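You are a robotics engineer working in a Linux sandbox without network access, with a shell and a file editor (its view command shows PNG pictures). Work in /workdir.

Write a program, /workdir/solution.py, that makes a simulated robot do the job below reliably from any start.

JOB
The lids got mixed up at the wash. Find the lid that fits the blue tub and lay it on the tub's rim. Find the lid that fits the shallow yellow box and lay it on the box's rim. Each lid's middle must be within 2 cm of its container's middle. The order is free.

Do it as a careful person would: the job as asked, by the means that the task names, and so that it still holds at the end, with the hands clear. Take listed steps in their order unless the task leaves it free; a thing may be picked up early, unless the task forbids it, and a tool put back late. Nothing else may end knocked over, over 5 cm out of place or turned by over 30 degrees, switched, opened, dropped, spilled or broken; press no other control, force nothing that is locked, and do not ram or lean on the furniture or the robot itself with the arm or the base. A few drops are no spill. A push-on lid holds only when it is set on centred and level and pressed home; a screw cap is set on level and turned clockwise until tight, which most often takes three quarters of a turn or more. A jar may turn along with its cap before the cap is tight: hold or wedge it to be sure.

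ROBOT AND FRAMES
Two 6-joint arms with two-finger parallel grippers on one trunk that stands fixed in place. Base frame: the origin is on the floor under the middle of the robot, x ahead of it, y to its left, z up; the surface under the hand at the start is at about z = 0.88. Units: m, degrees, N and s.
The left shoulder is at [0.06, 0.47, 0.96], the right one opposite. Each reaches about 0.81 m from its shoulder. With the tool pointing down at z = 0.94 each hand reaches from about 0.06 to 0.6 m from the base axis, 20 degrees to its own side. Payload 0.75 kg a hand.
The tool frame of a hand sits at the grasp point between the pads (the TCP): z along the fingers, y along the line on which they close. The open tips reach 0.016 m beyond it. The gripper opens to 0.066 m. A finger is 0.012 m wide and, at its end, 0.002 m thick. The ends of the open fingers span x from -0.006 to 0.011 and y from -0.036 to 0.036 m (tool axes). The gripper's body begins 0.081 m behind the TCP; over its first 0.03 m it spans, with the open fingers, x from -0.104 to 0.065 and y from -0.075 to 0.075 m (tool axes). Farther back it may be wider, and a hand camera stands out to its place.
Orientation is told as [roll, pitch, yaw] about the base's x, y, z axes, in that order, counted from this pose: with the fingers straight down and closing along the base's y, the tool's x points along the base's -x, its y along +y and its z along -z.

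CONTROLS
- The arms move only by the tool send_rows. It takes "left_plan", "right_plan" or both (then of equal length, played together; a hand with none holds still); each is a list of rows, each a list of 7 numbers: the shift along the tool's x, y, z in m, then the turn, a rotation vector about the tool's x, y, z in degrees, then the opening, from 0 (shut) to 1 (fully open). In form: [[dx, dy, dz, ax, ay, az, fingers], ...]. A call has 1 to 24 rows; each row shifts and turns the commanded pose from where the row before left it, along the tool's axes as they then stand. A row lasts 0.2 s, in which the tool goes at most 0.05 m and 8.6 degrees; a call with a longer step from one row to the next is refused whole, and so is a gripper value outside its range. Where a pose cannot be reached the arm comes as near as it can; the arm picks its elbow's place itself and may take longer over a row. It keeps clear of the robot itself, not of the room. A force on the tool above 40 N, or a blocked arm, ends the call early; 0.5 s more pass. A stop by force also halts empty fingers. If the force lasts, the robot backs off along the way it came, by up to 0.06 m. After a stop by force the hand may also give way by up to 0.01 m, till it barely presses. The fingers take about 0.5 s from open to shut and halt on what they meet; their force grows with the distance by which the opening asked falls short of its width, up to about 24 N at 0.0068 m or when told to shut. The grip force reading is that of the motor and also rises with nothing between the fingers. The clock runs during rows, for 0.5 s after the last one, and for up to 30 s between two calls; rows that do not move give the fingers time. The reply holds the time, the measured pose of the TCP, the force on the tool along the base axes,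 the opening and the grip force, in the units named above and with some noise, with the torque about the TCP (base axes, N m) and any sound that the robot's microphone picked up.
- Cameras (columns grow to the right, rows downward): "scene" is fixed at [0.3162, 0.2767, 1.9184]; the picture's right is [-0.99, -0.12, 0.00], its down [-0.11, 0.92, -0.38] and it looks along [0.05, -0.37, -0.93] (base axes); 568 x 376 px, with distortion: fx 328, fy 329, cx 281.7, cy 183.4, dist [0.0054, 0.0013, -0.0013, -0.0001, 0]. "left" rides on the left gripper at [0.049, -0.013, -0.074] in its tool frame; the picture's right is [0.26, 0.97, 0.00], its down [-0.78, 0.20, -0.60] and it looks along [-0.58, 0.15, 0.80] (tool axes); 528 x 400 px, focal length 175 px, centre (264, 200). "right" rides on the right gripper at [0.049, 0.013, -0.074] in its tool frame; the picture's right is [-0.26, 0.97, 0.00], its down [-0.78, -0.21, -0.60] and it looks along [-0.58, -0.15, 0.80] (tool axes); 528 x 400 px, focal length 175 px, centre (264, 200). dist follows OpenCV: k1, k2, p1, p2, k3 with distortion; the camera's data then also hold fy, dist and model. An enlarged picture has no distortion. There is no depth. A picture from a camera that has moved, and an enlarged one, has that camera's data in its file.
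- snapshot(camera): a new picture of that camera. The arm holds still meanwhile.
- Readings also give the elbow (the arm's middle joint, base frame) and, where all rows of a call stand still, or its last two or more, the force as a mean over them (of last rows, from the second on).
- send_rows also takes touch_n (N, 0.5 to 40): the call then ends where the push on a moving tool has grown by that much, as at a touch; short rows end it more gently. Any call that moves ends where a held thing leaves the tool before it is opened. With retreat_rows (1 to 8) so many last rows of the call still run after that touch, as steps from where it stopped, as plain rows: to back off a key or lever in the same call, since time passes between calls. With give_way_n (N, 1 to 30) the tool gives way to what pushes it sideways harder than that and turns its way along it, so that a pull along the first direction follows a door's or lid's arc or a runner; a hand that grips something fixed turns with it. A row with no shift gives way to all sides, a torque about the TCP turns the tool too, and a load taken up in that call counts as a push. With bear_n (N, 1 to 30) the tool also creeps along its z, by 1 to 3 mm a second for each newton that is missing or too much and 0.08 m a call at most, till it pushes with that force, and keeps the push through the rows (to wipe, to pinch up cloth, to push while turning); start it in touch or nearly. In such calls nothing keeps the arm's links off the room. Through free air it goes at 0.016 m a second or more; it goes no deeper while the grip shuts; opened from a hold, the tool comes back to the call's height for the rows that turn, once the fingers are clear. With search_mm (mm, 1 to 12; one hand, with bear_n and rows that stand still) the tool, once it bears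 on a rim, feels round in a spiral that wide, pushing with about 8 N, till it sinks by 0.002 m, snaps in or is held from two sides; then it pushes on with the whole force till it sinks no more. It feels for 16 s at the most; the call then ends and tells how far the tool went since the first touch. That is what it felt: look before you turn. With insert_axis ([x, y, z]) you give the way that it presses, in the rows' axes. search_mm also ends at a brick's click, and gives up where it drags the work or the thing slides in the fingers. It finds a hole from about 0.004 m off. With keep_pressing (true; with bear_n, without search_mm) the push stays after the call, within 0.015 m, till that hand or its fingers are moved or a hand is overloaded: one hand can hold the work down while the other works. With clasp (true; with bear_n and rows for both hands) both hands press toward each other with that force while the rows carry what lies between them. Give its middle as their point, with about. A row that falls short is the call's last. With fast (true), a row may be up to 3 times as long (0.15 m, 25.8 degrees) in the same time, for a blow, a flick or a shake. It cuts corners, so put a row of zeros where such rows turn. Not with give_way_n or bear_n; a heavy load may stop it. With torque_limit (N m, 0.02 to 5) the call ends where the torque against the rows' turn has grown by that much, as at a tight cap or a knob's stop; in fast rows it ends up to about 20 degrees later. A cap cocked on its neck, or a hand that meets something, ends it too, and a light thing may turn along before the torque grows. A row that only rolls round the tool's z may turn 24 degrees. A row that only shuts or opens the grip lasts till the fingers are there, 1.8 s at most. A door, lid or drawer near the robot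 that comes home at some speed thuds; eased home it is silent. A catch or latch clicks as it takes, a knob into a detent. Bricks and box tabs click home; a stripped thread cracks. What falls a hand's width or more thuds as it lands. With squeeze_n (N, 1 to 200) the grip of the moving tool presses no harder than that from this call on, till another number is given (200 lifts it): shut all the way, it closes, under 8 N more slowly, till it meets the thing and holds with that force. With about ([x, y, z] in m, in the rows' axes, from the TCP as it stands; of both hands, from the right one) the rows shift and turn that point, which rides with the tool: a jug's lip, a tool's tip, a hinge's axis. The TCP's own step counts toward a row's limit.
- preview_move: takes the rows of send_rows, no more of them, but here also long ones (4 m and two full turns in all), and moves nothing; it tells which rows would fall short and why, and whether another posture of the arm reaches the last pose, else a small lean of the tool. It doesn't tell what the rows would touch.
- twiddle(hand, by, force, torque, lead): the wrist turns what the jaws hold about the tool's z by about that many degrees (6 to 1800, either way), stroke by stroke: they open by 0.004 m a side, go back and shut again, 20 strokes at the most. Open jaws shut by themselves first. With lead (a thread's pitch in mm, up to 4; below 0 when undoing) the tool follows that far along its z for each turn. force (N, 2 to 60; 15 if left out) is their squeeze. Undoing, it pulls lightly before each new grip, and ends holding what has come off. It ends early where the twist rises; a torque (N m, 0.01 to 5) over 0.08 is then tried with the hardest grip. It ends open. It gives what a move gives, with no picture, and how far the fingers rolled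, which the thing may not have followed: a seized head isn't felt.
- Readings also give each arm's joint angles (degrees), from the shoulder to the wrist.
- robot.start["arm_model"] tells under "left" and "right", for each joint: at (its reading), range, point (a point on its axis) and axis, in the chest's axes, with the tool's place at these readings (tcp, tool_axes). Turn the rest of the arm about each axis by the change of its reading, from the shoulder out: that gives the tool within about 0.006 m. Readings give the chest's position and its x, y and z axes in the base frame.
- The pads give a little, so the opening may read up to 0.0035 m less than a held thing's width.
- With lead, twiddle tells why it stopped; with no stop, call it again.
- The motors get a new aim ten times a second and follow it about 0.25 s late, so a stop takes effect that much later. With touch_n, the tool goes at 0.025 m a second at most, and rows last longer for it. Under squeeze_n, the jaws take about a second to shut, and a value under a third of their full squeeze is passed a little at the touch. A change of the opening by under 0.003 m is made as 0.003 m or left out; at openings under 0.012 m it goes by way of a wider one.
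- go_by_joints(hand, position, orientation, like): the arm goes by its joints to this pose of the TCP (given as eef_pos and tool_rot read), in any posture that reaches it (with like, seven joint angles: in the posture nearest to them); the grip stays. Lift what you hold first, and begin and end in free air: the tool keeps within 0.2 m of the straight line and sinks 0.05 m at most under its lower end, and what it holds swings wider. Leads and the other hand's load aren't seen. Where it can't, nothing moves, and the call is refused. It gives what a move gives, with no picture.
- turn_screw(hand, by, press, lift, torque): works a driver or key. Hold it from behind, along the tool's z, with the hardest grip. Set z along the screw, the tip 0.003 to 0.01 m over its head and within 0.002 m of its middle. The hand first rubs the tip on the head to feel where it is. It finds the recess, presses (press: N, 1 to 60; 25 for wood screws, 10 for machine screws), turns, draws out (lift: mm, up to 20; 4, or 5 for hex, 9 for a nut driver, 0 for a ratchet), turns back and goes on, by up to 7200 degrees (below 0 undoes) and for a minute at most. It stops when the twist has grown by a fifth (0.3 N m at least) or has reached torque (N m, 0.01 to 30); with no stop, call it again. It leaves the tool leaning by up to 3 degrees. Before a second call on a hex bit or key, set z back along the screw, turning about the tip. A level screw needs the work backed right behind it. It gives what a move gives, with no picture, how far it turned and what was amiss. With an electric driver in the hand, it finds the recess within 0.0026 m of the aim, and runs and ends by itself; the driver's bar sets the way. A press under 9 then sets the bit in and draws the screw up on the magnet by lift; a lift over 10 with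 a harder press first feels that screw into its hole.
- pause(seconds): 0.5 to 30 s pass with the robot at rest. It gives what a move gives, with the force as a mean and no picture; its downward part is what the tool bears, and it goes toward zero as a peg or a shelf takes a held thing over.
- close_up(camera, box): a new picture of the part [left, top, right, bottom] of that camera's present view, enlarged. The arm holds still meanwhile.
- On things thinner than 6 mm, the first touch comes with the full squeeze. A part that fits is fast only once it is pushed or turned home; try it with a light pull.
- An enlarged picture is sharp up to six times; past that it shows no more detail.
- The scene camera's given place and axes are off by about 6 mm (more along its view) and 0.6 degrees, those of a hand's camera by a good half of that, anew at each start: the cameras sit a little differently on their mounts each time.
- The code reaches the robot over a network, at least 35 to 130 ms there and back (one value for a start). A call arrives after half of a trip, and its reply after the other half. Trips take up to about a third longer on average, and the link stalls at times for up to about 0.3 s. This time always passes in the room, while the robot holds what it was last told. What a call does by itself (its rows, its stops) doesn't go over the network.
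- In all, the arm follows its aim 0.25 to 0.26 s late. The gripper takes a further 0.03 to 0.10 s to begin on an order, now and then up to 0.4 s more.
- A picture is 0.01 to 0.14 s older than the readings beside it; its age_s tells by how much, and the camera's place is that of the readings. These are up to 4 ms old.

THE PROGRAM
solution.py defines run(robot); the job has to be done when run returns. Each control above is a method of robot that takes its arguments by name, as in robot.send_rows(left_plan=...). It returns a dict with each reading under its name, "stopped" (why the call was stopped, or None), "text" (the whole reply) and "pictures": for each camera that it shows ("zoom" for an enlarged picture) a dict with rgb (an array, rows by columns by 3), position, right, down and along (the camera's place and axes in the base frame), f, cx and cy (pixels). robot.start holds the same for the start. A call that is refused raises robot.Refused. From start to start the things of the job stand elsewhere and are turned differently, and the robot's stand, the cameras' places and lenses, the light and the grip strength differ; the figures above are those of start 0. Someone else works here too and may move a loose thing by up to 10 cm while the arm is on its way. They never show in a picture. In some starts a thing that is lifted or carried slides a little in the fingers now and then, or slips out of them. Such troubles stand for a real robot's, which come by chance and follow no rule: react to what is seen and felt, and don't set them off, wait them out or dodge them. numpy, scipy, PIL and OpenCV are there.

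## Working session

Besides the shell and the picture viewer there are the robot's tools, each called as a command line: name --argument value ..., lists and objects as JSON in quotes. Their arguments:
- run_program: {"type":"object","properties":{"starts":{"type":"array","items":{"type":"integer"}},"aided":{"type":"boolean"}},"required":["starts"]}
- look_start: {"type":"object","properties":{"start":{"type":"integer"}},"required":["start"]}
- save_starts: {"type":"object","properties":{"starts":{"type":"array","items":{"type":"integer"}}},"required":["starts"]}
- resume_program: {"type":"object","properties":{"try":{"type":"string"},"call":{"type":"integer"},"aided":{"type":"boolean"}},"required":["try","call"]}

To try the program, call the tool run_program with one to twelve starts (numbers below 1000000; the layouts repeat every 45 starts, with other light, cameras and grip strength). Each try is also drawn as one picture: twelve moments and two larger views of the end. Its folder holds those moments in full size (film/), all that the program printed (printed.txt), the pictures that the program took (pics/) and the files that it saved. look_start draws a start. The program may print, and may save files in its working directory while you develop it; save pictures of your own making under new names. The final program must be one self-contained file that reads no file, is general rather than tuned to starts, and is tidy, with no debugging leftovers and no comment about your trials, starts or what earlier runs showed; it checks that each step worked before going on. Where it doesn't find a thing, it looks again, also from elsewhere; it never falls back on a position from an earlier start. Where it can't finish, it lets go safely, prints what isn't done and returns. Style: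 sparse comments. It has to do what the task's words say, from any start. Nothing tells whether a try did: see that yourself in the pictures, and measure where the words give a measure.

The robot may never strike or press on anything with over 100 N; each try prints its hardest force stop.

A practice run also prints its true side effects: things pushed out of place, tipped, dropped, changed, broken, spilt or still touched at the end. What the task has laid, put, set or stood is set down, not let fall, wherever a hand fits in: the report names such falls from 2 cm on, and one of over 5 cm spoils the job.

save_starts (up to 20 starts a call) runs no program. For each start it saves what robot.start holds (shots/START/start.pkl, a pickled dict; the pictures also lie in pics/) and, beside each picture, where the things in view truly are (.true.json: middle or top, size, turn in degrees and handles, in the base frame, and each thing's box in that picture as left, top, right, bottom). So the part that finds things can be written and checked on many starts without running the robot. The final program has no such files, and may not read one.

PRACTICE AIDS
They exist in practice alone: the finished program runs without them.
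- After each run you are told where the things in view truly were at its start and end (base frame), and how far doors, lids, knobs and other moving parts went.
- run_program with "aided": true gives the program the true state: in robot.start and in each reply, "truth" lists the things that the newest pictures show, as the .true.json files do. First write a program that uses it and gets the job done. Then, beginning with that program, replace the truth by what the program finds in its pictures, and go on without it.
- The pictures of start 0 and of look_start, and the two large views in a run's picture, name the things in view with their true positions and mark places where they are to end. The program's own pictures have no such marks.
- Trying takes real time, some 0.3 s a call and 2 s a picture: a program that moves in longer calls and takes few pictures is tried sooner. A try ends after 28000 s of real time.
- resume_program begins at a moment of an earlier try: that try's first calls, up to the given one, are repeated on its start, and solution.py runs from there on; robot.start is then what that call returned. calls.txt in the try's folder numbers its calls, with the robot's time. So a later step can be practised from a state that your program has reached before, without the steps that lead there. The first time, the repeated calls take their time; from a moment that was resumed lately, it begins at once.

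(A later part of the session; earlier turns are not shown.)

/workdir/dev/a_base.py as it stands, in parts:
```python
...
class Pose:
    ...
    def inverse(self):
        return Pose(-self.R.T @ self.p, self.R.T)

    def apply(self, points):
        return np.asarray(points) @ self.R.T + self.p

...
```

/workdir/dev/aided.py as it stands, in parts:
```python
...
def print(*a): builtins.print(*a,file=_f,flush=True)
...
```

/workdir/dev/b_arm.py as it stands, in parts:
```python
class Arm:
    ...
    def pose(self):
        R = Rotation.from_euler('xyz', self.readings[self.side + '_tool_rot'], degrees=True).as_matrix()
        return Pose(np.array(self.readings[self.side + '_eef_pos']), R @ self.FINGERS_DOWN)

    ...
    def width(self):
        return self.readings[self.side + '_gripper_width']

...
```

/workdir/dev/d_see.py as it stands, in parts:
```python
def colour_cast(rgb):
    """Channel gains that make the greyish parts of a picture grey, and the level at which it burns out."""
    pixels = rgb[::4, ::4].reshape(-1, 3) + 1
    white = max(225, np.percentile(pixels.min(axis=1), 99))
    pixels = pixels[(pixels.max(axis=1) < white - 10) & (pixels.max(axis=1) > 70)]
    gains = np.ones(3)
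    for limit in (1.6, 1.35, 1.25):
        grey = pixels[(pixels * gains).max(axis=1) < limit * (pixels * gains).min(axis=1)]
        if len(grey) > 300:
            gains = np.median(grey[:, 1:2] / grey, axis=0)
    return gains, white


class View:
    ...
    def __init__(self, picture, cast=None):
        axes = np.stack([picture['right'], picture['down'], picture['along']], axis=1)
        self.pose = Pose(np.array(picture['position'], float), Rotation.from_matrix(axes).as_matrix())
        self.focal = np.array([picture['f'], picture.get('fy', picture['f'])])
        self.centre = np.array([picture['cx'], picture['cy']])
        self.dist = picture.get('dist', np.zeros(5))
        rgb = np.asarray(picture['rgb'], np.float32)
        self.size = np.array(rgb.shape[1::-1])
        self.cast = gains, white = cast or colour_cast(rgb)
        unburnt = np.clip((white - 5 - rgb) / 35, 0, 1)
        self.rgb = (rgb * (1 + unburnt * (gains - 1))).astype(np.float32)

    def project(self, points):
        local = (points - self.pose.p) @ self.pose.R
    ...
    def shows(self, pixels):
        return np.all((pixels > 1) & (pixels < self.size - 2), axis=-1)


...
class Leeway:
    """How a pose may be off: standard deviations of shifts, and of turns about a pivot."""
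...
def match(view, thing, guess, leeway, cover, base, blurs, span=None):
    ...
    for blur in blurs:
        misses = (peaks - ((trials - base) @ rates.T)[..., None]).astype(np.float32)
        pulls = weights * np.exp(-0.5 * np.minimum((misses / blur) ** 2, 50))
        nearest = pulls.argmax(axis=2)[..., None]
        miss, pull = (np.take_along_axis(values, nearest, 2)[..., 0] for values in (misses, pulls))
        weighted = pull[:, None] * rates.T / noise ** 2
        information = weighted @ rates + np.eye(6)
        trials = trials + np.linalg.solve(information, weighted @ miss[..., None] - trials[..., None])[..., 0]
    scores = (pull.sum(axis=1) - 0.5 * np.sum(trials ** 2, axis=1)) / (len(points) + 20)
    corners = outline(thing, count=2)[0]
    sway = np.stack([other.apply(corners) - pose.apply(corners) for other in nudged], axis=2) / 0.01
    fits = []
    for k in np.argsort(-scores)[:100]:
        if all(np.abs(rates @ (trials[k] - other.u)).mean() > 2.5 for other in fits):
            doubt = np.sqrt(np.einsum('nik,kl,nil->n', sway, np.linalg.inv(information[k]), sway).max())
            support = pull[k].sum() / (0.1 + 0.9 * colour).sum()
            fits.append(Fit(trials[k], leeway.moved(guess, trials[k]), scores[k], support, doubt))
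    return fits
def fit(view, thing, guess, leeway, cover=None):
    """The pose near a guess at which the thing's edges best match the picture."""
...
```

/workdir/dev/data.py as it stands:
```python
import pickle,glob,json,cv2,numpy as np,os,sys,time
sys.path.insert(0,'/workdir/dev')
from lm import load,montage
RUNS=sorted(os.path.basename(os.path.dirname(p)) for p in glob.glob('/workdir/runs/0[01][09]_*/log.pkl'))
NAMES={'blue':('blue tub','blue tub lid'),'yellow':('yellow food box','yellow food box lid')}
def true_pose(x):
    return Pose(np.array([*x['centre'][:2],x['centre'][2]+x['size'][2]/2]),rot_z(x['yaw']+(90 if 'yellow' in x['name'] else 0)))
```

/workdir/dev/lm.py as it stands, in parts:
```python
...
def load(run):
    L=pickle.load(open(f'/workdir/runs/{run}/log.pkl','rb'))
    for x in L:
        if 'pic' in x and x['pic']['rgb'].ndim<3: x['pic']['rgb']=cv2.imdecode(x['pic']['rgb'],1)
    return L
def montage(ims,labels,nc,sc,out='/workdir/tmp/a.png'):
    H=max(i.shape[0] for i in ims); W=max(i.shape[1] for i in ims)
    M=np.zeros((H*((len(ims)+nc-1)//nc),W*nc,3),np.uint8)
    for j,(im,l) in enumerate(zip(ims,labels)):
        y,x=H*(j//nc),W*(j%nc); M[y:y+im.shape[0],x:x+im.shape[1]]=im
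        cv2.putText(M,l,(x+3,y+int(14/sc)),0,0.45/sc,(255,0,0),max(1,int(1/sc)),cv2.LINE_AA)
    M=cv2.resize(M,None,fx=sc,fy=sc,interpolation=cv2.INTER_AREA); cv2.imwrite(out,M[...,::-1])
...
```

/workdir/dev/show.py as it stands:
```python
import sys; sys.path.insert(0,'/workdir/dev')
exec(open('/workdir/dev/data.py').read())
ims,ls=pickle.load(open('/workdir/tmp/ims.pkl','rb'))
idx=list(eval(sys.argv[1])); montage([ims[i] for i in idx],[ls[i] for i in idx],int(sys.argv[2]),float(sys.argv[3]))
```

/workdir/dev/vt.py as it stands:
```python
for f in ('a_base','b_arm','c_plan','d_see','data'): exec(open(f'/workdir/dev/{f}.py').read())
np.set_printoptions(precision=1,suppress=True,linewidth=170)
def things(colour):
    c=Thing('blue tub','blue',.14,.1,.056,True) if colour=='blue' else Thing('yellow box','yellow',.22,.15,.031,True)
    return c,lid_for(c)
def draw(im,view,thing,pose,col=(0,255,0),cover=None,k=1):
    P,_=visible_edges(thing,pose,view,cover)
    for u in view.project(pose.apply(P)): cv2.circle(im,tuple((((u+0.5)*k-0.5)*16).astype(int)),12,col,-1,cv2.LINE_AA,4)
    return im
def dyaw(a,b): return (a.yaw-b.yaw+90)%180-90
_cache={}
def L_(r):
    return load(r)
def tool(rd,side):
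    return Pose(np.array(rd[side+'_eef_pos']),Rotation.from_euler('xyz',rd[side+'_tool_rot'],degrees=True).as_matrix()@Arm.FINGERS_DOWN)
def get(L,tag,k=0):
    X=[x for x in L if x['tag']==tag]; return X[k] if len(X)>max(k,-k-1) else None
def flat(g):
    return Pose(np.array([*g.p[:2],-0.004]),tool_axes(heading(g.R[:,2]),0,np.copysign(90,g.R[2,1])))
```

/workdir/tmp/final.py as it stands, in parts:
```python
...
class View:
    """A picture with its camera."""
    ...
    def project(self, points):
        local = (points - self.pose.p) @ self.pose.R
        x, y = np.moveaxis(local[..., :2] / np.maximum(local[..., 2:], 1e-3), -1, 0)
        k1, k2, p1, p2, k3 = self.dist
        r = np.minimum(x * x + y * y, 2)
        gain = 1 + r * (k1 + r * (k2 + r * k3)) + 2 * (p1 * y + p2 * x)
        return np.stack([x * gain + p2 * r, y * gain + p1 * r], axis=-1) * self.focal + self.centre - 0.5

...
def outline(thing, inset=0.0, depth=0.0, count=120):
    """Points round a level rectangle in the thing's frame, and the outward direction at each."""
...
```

```bash
cd /workdir; cut -c1-200 runs/012_start0/log.txt | head -50; echo; cut -c1-200 runs/012_start10/log.txt | sed -n 13,70p
cat > dev/v.py <<'EOF'
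# usage: v.py cols scale run:idx,idx ... ; overlays fits (green) and guesses (red)
exec(open('/workdir/dev/vt.py').read())
ims=[];ls=[]
for a in sys.argv[3:]:
    r,ii=a.split(':'); L=load(r)
    for i in ii.split(','):
        x=L[int(i)]; im=x['pic']['rgb'].copy()
        for f in x['fits'][-1:] if x['tag']!='search' else sorted(x['fits'],key=lambda f:f['score'])[-1:]:
            v=View({**x['pic'],'position':f['cam']}); th=things('blue' if 'blue' in f['name'] else 'yellow')[f['name'].startswith('lid')]
            P=Pose(*f['guess']); cv2.polylines(im,[v.project(P.apply(outline(th,count=2)[0])).astype(np.int32)],True,(255,0,0),1,cv2.LINE_AA)
            draw(im,v,th,Pose(*f['pose']))
        ims.append(im); ls.append(r+' #'+i+' '+x['tag'])
montage(ims,ls,int(sys.argv[1]),float(sys.argv[2]))
EOF
```

```text
  #1 search blub s0.49 u0.57 d2  moved [-2.3  6.5 41.9] 1.7 err [ 8. -9. -4.] 
  #1 search lidb s0.52 u0.63 d5  moved [   9.1  -35.6 -227.8] 1.7 err [  -6. -212. -351.] 
  #2 search blub s0.30 u0.34 d3  moved [ 0.8  1.4 37.2] 0.1 err [ 29. 153. 111.] 
  #2 search lidb s0.78 u0.84 d2  moved [ 4.6  0.9 -4.4] 0.1 err [ 8. -7. -7.] 
  #3 search blub s0.15 u0.28 d4  moved [ 6.4  2.4 86.8] 0.1 err [-17. 154. 161.] 
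  #3 search lidb s0.35 u0.57 d3  moved [10.9  1.  -2.4] 0.1 err [-37.  -7.  -5.] 
  #5 search yely s0.32 u0.37 d3  moved [ 2.  -8.5 -9.5] 0.1 err [ -81. -210.   39.] 
  #5 search lidy s0.80 u0.87 d2  moved [  9.5 -40.4 -49.3] 0.1 err [  7. -11.   8.] 
  #6 search yely s0.65 u0.75 d2  moved [-15.9  27.7  79.6] 0.2 err [ 6. -8.  8.] 
  #6 search lidy s0.52 u0.58 d3  moved [ 19.  -41.6 -69. ] 0.2 err [ 121.  152. -132.] 
  #7 search yely s0.65 u0.81 d2  moved [-30.6 132.2 139. ] 0.2 err [ 6. -9.  7.] 
  #7 search lidy s0.34 u0.42 d4  moved [  4.5  -4.6 -10.4] 0.0 err [ 121.   84. -133.] 
  #8 cover/take/survey lidb s0.60 u0.71 d3  moved [ 6.6  2.8 -2.9] 4.3 err [14. -4. -8.] 
  #9 cover/take/survey lidb s0.46 u0.55 d4  moved [10.2 -6.   6.5] 0.7 err [ 20. -10.  -3.] 
CHANGED sugar pot [0.42, 0.27, 0.942] [0.428, 0.27, 0.942] 19.3
  shut cover/take left w 0.0073 E [-0.9 -6.2 -8.2] 4.3 t 26.9
  #10 cover/lay/check_hold lidb s0.74 u0.83 d4  moved [ 9.3 -7.1 -5.7] 4.0 err [ 6. -6.  1.] true rel [ 21.  13. 187.] yaw -3 tilt 3 c [395. 110. 936.]
  #11 cover/lay/survey blub s0.61 u0.67 d2  moved [-15.7  -4.7  -4.4] 3.8 err [ 6. -8.  4.] true rel [ 21.  13. 187.] yaw -3 tilt 3 c [395. 110. 936.]
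  #12 cover/lay/check_hold lidb s0.72 u0.82 d2  moved [-4.   5.9 -2.2] 1.9 err [ 8. -9. -3.] true rel [28. -7. 56.] yaw 0 tilt 9 c [395. 110. 936.]
  #13 cover/lay/check_hold lidb s0.72 u0.83 d2  moved [-0.5 -0.5 -1.4] 1.2 err [ 8. -9. -3.] true rel [27.  2. 31.] yaw 0 tilt 9 c [395. 110. 936.]
  #14 cover/check_lid lidb s0.77 u0.83 d3  moved [-2.4  0.6 -1.6] 1.4 err [  7. -10.  -3.] true rel [28. -2.  7.] yaw 0 tilt 2 c [395. 110. 936.]
  #15 cover/push/survey lidb s0.71 u0.77 d2  moved [ 0.7 13.   3.2] 1.9 err [8. 3. 1.] 
  shut cover/push left w 0.0 E [ 4.1 -8.7  0.4] 1.9 t 52.5
  #16 cover/push/survey lidb s0.16 u0.30 d4  moved [3.  1.2 1.2] 0.5 err [10.  4.  2.] 
  #17 cover/push/check_lid lidb s0.62 u0.78 d3  moved [18.7  8.  -1.5] 1.1 err [ 7. -9.  0.] true rel [-2. -2.  4.] yaw 0 tilt 0 c [399. 111. 936.]
  #18 cover/check_lid lidb s0.78 u0.85 d3  moved [ 0.3 -0.  -2.1] 1.1 err [ 8. -9. -0.] true rel [-2. -2.  4.] yaw 0 tilt 0 c [399. 111. 936.]
  #19 cover/take/survey lidy s0.49 u0.57 d9  moved [ 20.7   5.7 -36.8] 4.5 err [ 27.  -6. -29.] 
  #20 cover/take/survey lidy s0.51 u0.65 d3  moved [-40.2  -2.7   6.2] 5.6 err [ -9. -19. -20.] 
  shut cover/take right w 0.0073 E [  4.5  18.7 -10.3] 7.1 t 86.9
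  #21 cover/lay/check_hold lidy s0.60 u0.81 d5  moved [  2.    7.9 -19.4] 7.4 err [ 7. -7.  6.] true rel [ -5. -30.  89.] yaw 0 tilt 6 c [ 560. -170. 1022.]
  #22 cover/lay/survey yely s0.47 u0.57 d3  moved [ 8.1 39.8  1.5] 7.3 err [22.  3. -8.] true rel [ -5. -30.  89.] yaw 0 tilt 6 c [ 560. -170. 1022.]
  #23 cover/lay/check_hold lidy s0.54 u0.67 d2  moved [-2.  36.2 -0.5] 1.0 err [ 5. -5. 13.] true rel [-33. -29.  42.] yaw 0 tilt 2 c [ 560. -170. 1022.]
  #24 cover/lay/check_hold lidy s0.55 u0.66 d2  moved [-0.1  1.6 -0.6] 1.3 err [ 5. -4. 15.] true rel [  3. -28.  17.] yaw 1 tilt 2 c [ 560. -170. 1022.]
CHANGED yellow food box [0.559, -0.17, 1.007] [0.598, -0.158, 1.006] 105.5
CHANGED yellow food box [0.598, -0.158, 1.006] [0.597, -0.165, 1.006] 107.4
SOUND cover/lay thud
  #25 cover/check_lid lidy s0.11 u0.21 d5  moved [ 5.1 -7.9 -0.3] 12.6 err [359.   2. 990.] true rel [ -72. -408. -976.] yaw -74 tilt 155 c [ 597. -165. 1022.]
Traceback (most recent call last):
  File "solution.py", line 963, in run
    try: _run(Spy(robot))
         ~~~~^^^^^^^^^^^^
  File "solution.py", line 907, in run
    job.cover(*pair)
    ~~~~~~~~~^^^^^^^
  File "solution.py", line 894, in cover
    offset = self.check_lid(container, lid)
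  File "solution.py", line 848, in check_lid
    raise Trouble(f'the {lid.name} is not seen on the rim')
<run_path>.Trouble: the lid of the yellow box is not seen on the rim


  #8 cover/take/survey lidb s0.49 u0.69 d4  moved [-1.  -8.9  5.9] 5.3 err [6. 3. 3.] 
  #9 cover/take/survey lidb s0.49 u0.64 d3  moved [-0.2  1.5  0.5] 0.5 err [1. 4. 5.] 
  shut cover/take left w 0.0068 E [-11.4   5.7  -4.3] 5.7 t 27.9
  #10 cover/lay/check_hold lidb s0.71 u0.79 d5  moved [10.8 -6.6  0.9] 0.9 err [ 6.  9. -1.] true rel [ -8. -15. 184.] yaw 0 tilt 1 c [374.  83. 936.]
  #11 cover/lay/survey blub s0.46 u0.68 d3  moved [ 1.9 -0.6 -4.6] 0.8 err [ 6. 18.  2.] true rel [ -7. -14. 184.] yaw 0 tilt 1 c [374.  83. 936.]
  #12 cover/lay/check_hold lidb s0.71 u0.80 d4  moved [ 0.8  0.3 -3.9] 3.8 err [ 7. 10. -1.] true rel [ -2. -25.  52.] yaw 0 tilt 12 c [374.  83. 936.]
  #13 cover/lay/check_hold lidb s0.72 u0.81 d4  moved [-0.7  1.4 -4.1] 4.2 err [ 7. 11. -1.] true rel [  0. -26.  28.] yaw -1 tilt 11 c [374.  83. 936.]
  #14 cover/check_lid lidb s0.76 u0.83 d3  moved [-0.2  2.4 -1.6] 1.6 err [ 6. 12. -3.] true rel [ -1. -26.   7.] yaw -2 tilt 3 c [374.  83. 936.]
  #15 cover/push/survey lidb s0.45 u0.64 d3  moved [-11.  -14.2   4.8] 6.8 err [-5. -3.  2.] 
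  shut cover/push left w 0.0 E [12.6 11.6  7.8] 6.8 t 61.6
  #16 cover/push/survey lidb s0.15 u0.30 d4  moved [-2.1  0.6  0.6] 1.2 err [-5. -7.  3.] 
  #17 cover/push/check_lid lidb s0.60 u0.72 d3  moved [ 12.7 -12.3  -1.7] 0.7 err [ 7. 11.  0.] true rel [1. 2. 4.] yaw -1 tilt 0 c [377.  81. 936.]
  #18 cover/check_lid lidb s0.76 u0.82 d3  moved [ 0.1 -0.2 -2.2] 1.1 err [ 7. 11. -0.] true rel [0. 1. 4.] yaw -1 tilt 0 c [377.  80. 936.]
  #19 cover/take/survey lidy s0.43 u0.67 d6  moved [-37.5  -1.8  -9.9] 4.2 err [-31.   6. -19.] 
  #20 cover/take/survey lidy s0.65 u0.75 d3  moved [-5.3  7.8  6.9] 1.6 err [-32.  18. -14.] 
  shut cover/take right w 0.0068 E [-27.6   0.8  -3.1] 5.2 t 97.1
  #21 cover/lay/check_hold lidy s0.70 u0.83 d6  moved [ 27.5  28.1 -26.9] 8.1 err [ 8.  9. -6.] true rel [-30.  -4.  73.] yaw 4 tilt 8 c [ 560. -120. 1022.]
  #22 cover/lay/survey yely s0.38 u0.64 d3  moved [  3.1 -11.8  10.7] 6.5 err [-5. 12. 21.] true rel [-30.  -4.  75.] yaw 4 tilt 8 c [ 560. -120. 1022.]
  #23 cover/lay/check_hold lidy s0.72 u0.81 d2  moved [-0.4 -3.3 -3.8] 5.0 err [ 8.  9. -8.] true rel [  1. -32.  47.] yaw -4 tilt 6 c [ 560. -120. 1022.]
  #24 cover/lay/check_hold lidy s0.72 u0.81 d2  moved [-1.5 -2.6 -3.6] 3.3 err [ 7.  8. -9.] true rel [  2. -32.  24.] yaw -1 tilt 5 c [ 560. -120. 1022.]
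  #25 cover/check_lid lidy s0.79 u0.87 d3  moved [ 0.4  0.2 -1.3] 2.9 err [ 7.  9. -5.] true rel [ -1. -30.   6.] yaw 0 tilt 2 c [ 560. -120. 1022.]
  #26 cover/push/survey lidy s0.61 u0.78 d7  moved [ 2.  -1.8 20.8] 4.2 err [ 9.  8. 15.] 
  shut cover/push right w 0.0 E [ 0.3 -2.8 13.8] 4.2 t 129.9
  #27 cover/push/survey lidy s0.46 u0.68 d4  moved [-0.4  4.1  1.3] 1.2 err [ 4. 12. 16.] 
  #28 cover/push/check_lid lidy s0.71 u0.82 d3  moved [17.  -2.  -0.9] 1.8 err [ 7.  9. -3.] true rel [1. 0. 4.] yaw -2 tilt 0 c [ 562. -120. 1022.]
  #29 cover/check_lid lidy s0.81 u0.88 d3  moved [ 0.  0. -1.] 1.4 err [ 7. 10. -3.] true rel [1. 0. 4.] yaw -2 tilt 0 c [ 562. -120. 1022.]
END 145.3 true rel [0. 1. 4.] yaw -1 tilt 0 c [377.  80. 936.] | true rel [1. 0. 4.] yaw -2 tilt 0 c [ 562. -120. 1022.]
```

```bash
cd /workdir; python dev/v.py 4 0.72 012_start0:8,9,11,15,19,20,22,16 012_start10:19,20,22,26
```

```text
(no output)
```

View /workdir/tmp/a.png

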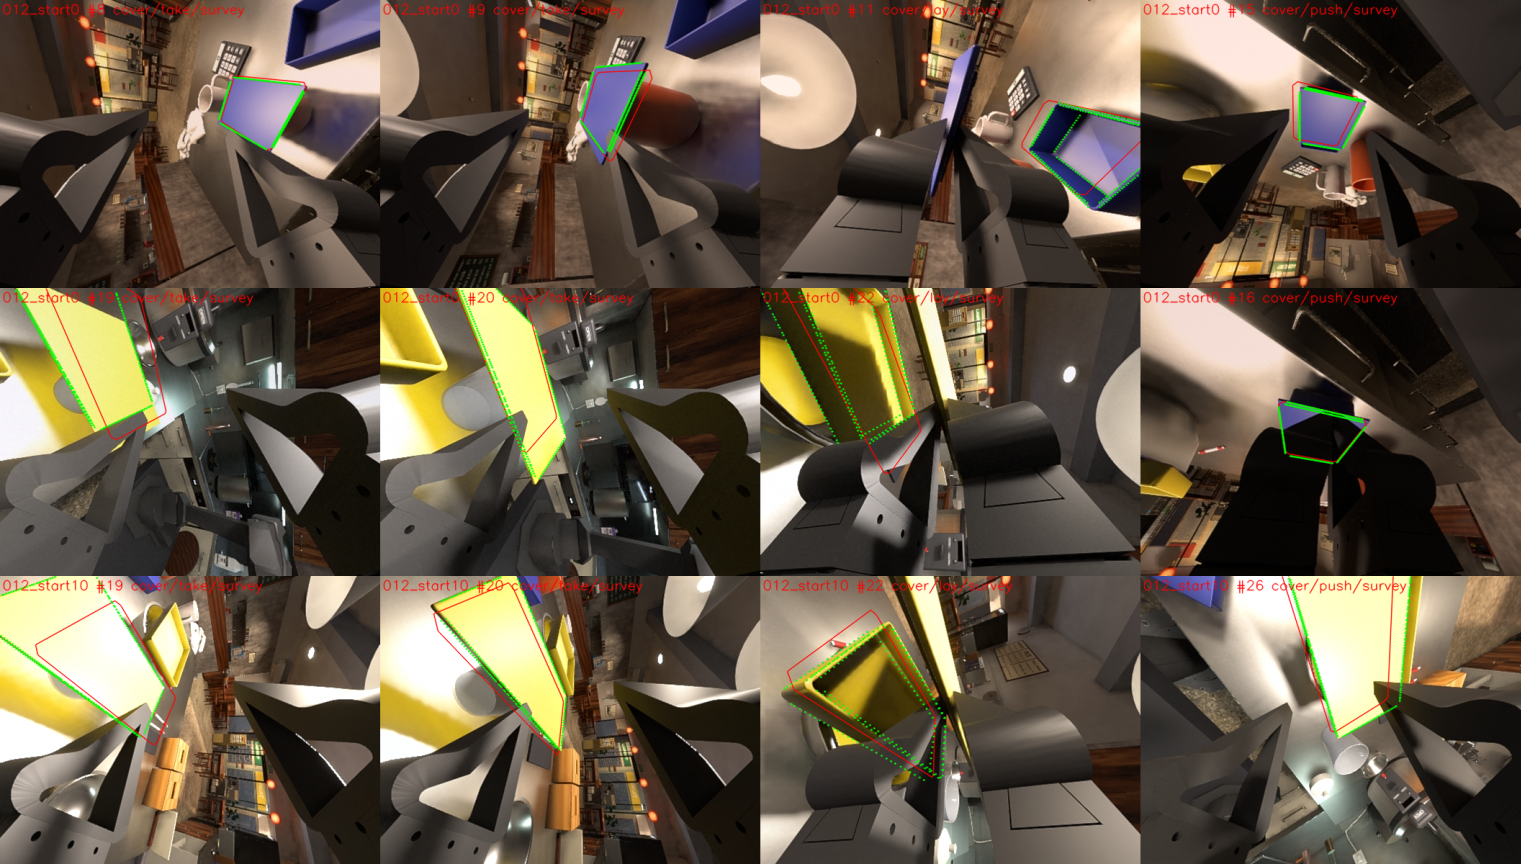

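```bash
cd /workdir; tail -22 runs/012_start0/calls.txt | cut -c1-220; ls runs/012_start0/film; python dev/v.py 4 0.8 012_start0:21,23,24,25
```

```text
71 89.1 s send_rows
72 93.0 s send_rows
73 93.1 s close_up
74 93.4 s snapshot
75 95.2 s send_rows
76 96.0 s send_rows
77 96.2 s close_up
78 98.2 s send_rows
79 99.2 s send_rows
80 100.0 s send_rows
81 100.9 s send_rows
82 101.1 s close_up
83 102.3 s send_rows
84 103.1 s send_rows
85 103.9 s send_rows
86 104.7 s send_rows
87 105.5 s send_rows
88 107.4 s send_rows
89 109.0 s send_rows
90 110.5 s send_rows
91 111.5 s send_rows
92 111.6 s close_up
00_0s.png
01_5s.png
02_16s.png
03_27s.png
04_39s.png
05_51s.png
06_56s.png
07_68s.png
08_80s.png
09_93s.png
10_104s.png
11_112s.png
```

View /workdir/tmp/a.png

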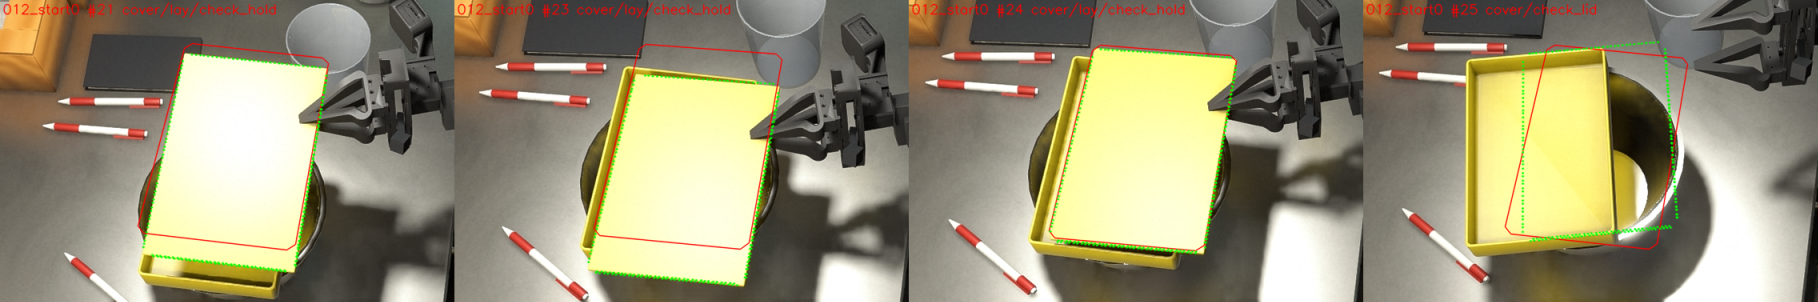

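View /workdir/runs/012_start0/film.png

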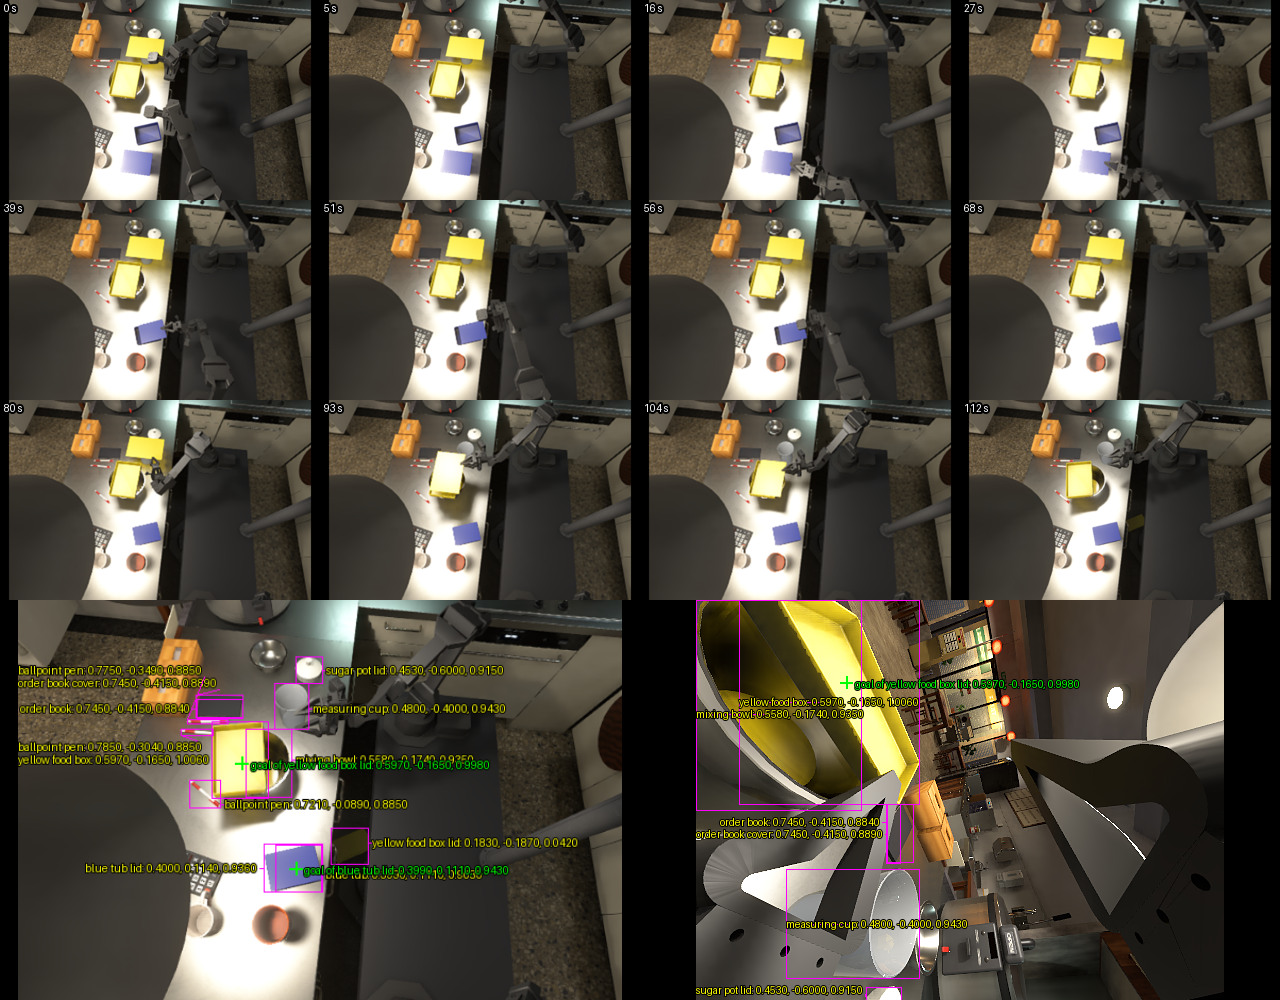

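```bash
cd /workdir; cat > dev/t7.py <<'EOF'
exec(open('/workdir/dev/vt.py').read())
acc={}; cams={}
for r in RUNS:
    L=load(r)
    for x in L:
        if 'pic' in x and x['tag'].split()[-1] in('survey','highcam','heldcam','overcam','pushcam'):
            side=min(('left','right'),key=lambda s:np.linalg.norm(np.array(x['rd'][s+'_eef_pos'])-x['pic']['position']))
            k=(side,x['tag'].endswith('survey')); g=np.log(x['pic']['rgb'].astype(np.float32).mean(2)+10)
            acc.setdefault(k,[]).append(np.hypot(cv2.Sobel(g,-1,1,0),cv2.Sobel(g,-1,0,1)).clip(0,1.5)); cams[k]=(View(x['pic']),tool(x['rd'],side),x['rd'][side+'_gripper_width'])
ims=[];ls=[]
def fingers(w):
    return [np.array([[x,s*(w/2+y),z] for x,y,z in [(-0.008,-0.002,0.02),(-0.008,0.006,0.02),(0.013,-0.002,0.02),(0.013,0.006,0.02),(0.024,-0.002,-0.04),(0.022,0.035,-0.03),(0.022,0.06,-0.05),(-0.03,0.06,-0.05),(-0.03,-0.002,-0.04)]]) for s in(-1,1)]
for k in sorted(acc):
    im=np.repeat((np.mean(acc[k],0)*230).clip(0,255).astype(np.uint8)[...,None],3,2).copy(); v,t,w=cams[k]
    for F in fingers(w): cv2.polylines(im,[cv2.convexHull(v.project(t.apply(F)).astype(np.int32))],True,(0,255,0),1)
    ims.append(im); ls.append(str(k)+str(len(acc[k])))
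montage(ims,ls,2,1.0)
EOF
python dev/t7.py
```

```text
(no output)
```

View /workdir/tmp/a.png

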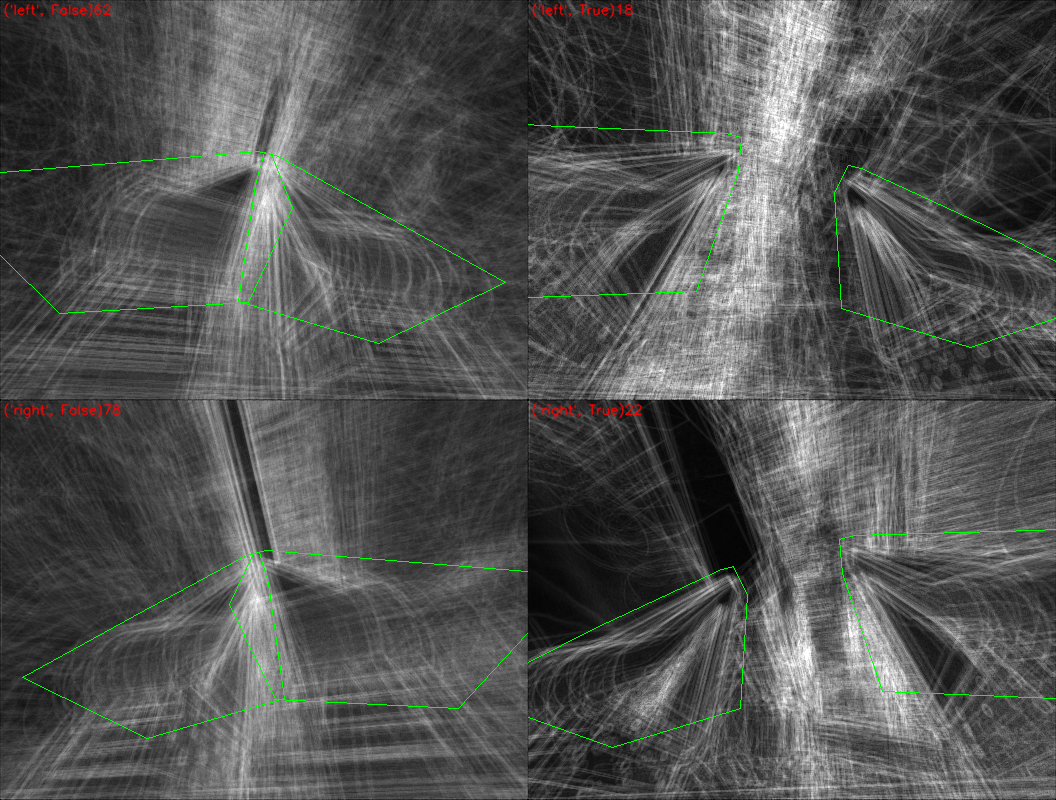

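```bash
cd /workdir; python - <<'EOF'
s=open('dev/d_see.py').read()
s=s.replace('''        self.rgb = (rgb * (1 + unburnt * (gains - 1))).astype(np.float32)
''','''        self.rgb = (rgb * (1 + unburnt * (gains - 1))).astype(np.float32)
        self.free = np.pad(np.ones(self.size[::-1] - 4, np.uint8), 2)
''')
s=s.replace('''        return np.all((pixels > 1) & (pixels < self.size - 2), axis=-1)
''','''        column, row = np.moveaxis(np.clip(pixels + 0.5, 0, self.size - 1).astype(int), -1, 0)
        return self.free[row, column] > 0

    def hide_fingers(self, tool, width):
        for sign in (-1, 1):
            corners = self.project(tool.apply((FINGER + [0, width / 2, 0]) * [1, sign, 1]))
            cv2.fillConvexPoly(self.free, cv2.convexHull(corners.astype(np.int32)), 0)
''')
s=s.replace('''def colour_cast(rgb):''','''# Corners round one finger in the tool frame, with y counted from its pad.
FINGER = np.array([(-0.008, -0.002, 0.02), (-0.008, 0.005, 0.02), (0.013, -0.002, 0.02), (0.013, 0.005, 0.02),
                   (0.022, 0.035, -0.03), (0.022, 0.07, -0.05), (-0.03, 0.07, -0.075), (-0.03, -0.002, -0.075)])


def colour_cast(rgb):''')
s=s.replace('''    scores = (pull.sum(axis=1) - 0.5 * np.sum(trials ** 2, axis=1)) / (len(points) + 20)
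''','''    scores = pull.sum(axis=1) / (len(points) + 20) - PRIOR * np.sum(trials ** 2, axis=1)
''')
s='PRIOR=0.007\n'+s
open('dev/d_see.py','w').write(s)
EOF
cat > dev/t8.py <<'EOF'
exec(open('/workdir/dev/vt.py').read())
rng=np.random.default_rng(1); ims=[];ls=[]
for r in RUNS:
    L=load(r); line=r[4:].ljust(8)
    for col in NAMES:
        c,l=things(col); side=get(L,col+' plan')['arm']; x=get(L,col+' survey'); T=true_pose(x['truth'][NAMES[col][1]])
        v=View(x['pic']); t=tool(x['rd'],side); v.hide_fingers(t,0.066); fs=[]
        for j in range(6):
            g=T+rng.normal(size=3)*0.01
            fs.append(fit(v,l,g,Leeway(t.apply([0,0,-0.17]),np.eye(3)*0.016,(3,3,3))))
        raw=[f.score+PRIOR*f.u@f.u for f in fs]; f=fs[int(np.argmax(raw))]
        tip=get(L,col+' take'); tt=tool(tip['rd'],side)
        G=[(o.pose.inverse()@t)@(t.inverse()@tt) for o in [f]+fs]
        d=[np.linalg.norm(g.p-G[0].p)*1000 for g in G[1:]]
        line+='| s%.2f d%2.0f '%(max(raw),f.doubt*1000)+' '.join('%2.0f'%k for k in d)
        im=x['pic']['rgb'].copy(); im[v.free==0]//=2
        ims.append(draw(im,v,l,f.pose)); ls.append(r+x['tag'])
    print(line)
pickle.dump((ims,ls),open('/workdir/tmp/ims.pkl','wb'))
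EOF
python dev/t8.py; python dev/show.py "range(1,40,2)" 5 0.62
```

```text
start10 | s0.58 d 7  1  3  2  1  0  2| s0.70 d10 13 13 21 11  0  3
start11 | s0.58 d 3  1  1  1  0  0  0| s0.64 d10  6  0  0  1  1  5
start12 | s0.64 d 4  2  0  2  1  1  1| s0.67 d 6  3  0 14  2  3 15
start14 | s0.58 d 4  1  1  1  0  3  3| s0.52 d11  3  8  0  2  5 10
start19 | s0.71 d 3  1  1  2  3  0  1| s0.68 d 8  2  1  4  3  6  0
start2  | s0.62 d 3  1  1  1  0  1  0| s0.66 d 5  0  1  3  0  1  3
start3  | s0.61 d 9 14 14 13 15 15  0| s0.53 d 9  0  0  6  4  3  5
start4  | s0.68 d 8  4  4  3  0  3  6| s0.50 d11  0 36  5 12  8 10
start0  | s0.61 d 3  0  0  0  0  0  0| s0.62 d 5  0  0  3  2  3  3
start13 | s0.63 d 4  1  0  1  0  3  0| s0.65 d 5  0 12  1  0  2  0
start15 | s0.63 d 3  0  1  0  0  0  1| s0.63 d 5  3  0  4  1  1  4
start16 | s0.66 d 3  0  1  0  0  1  0| s0.68 d 6  0  1  1 19  1 22
start17 | s0.67 d 3  1  1  0  1  0  1| s0.52 d10  6  0 11 18  7  3
start18 | s0.67 d 4  3  0  2  0  3  1| s0.61 d 6  5  0  4  2  1 28
start48 | s0.63 d 3  0  0  2  1  1  1| s0.72 d 8  1  4 36  7  7  0
start5  | s0.64 d 3  0  1  0  0  0  1| s0.64 d10  4 31  5  2 13  0
start6  | s0.53 d 4  0  2  1 19  1  1| s0.58 d10  3  0 16 17  2  2
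start7  | s0.66 d 3  1  1  1  0  0  0| s0.64 d10  8 10 14 17 12  0
start8  | s0.65 d 3  0  0  0  1  0  0| s0.44 d11 20  5  5 10  0 12
start9  | s0.60 d 3  1  0  1  1  0  1| s0.67 d 5  9  1  1  3  0  2
```

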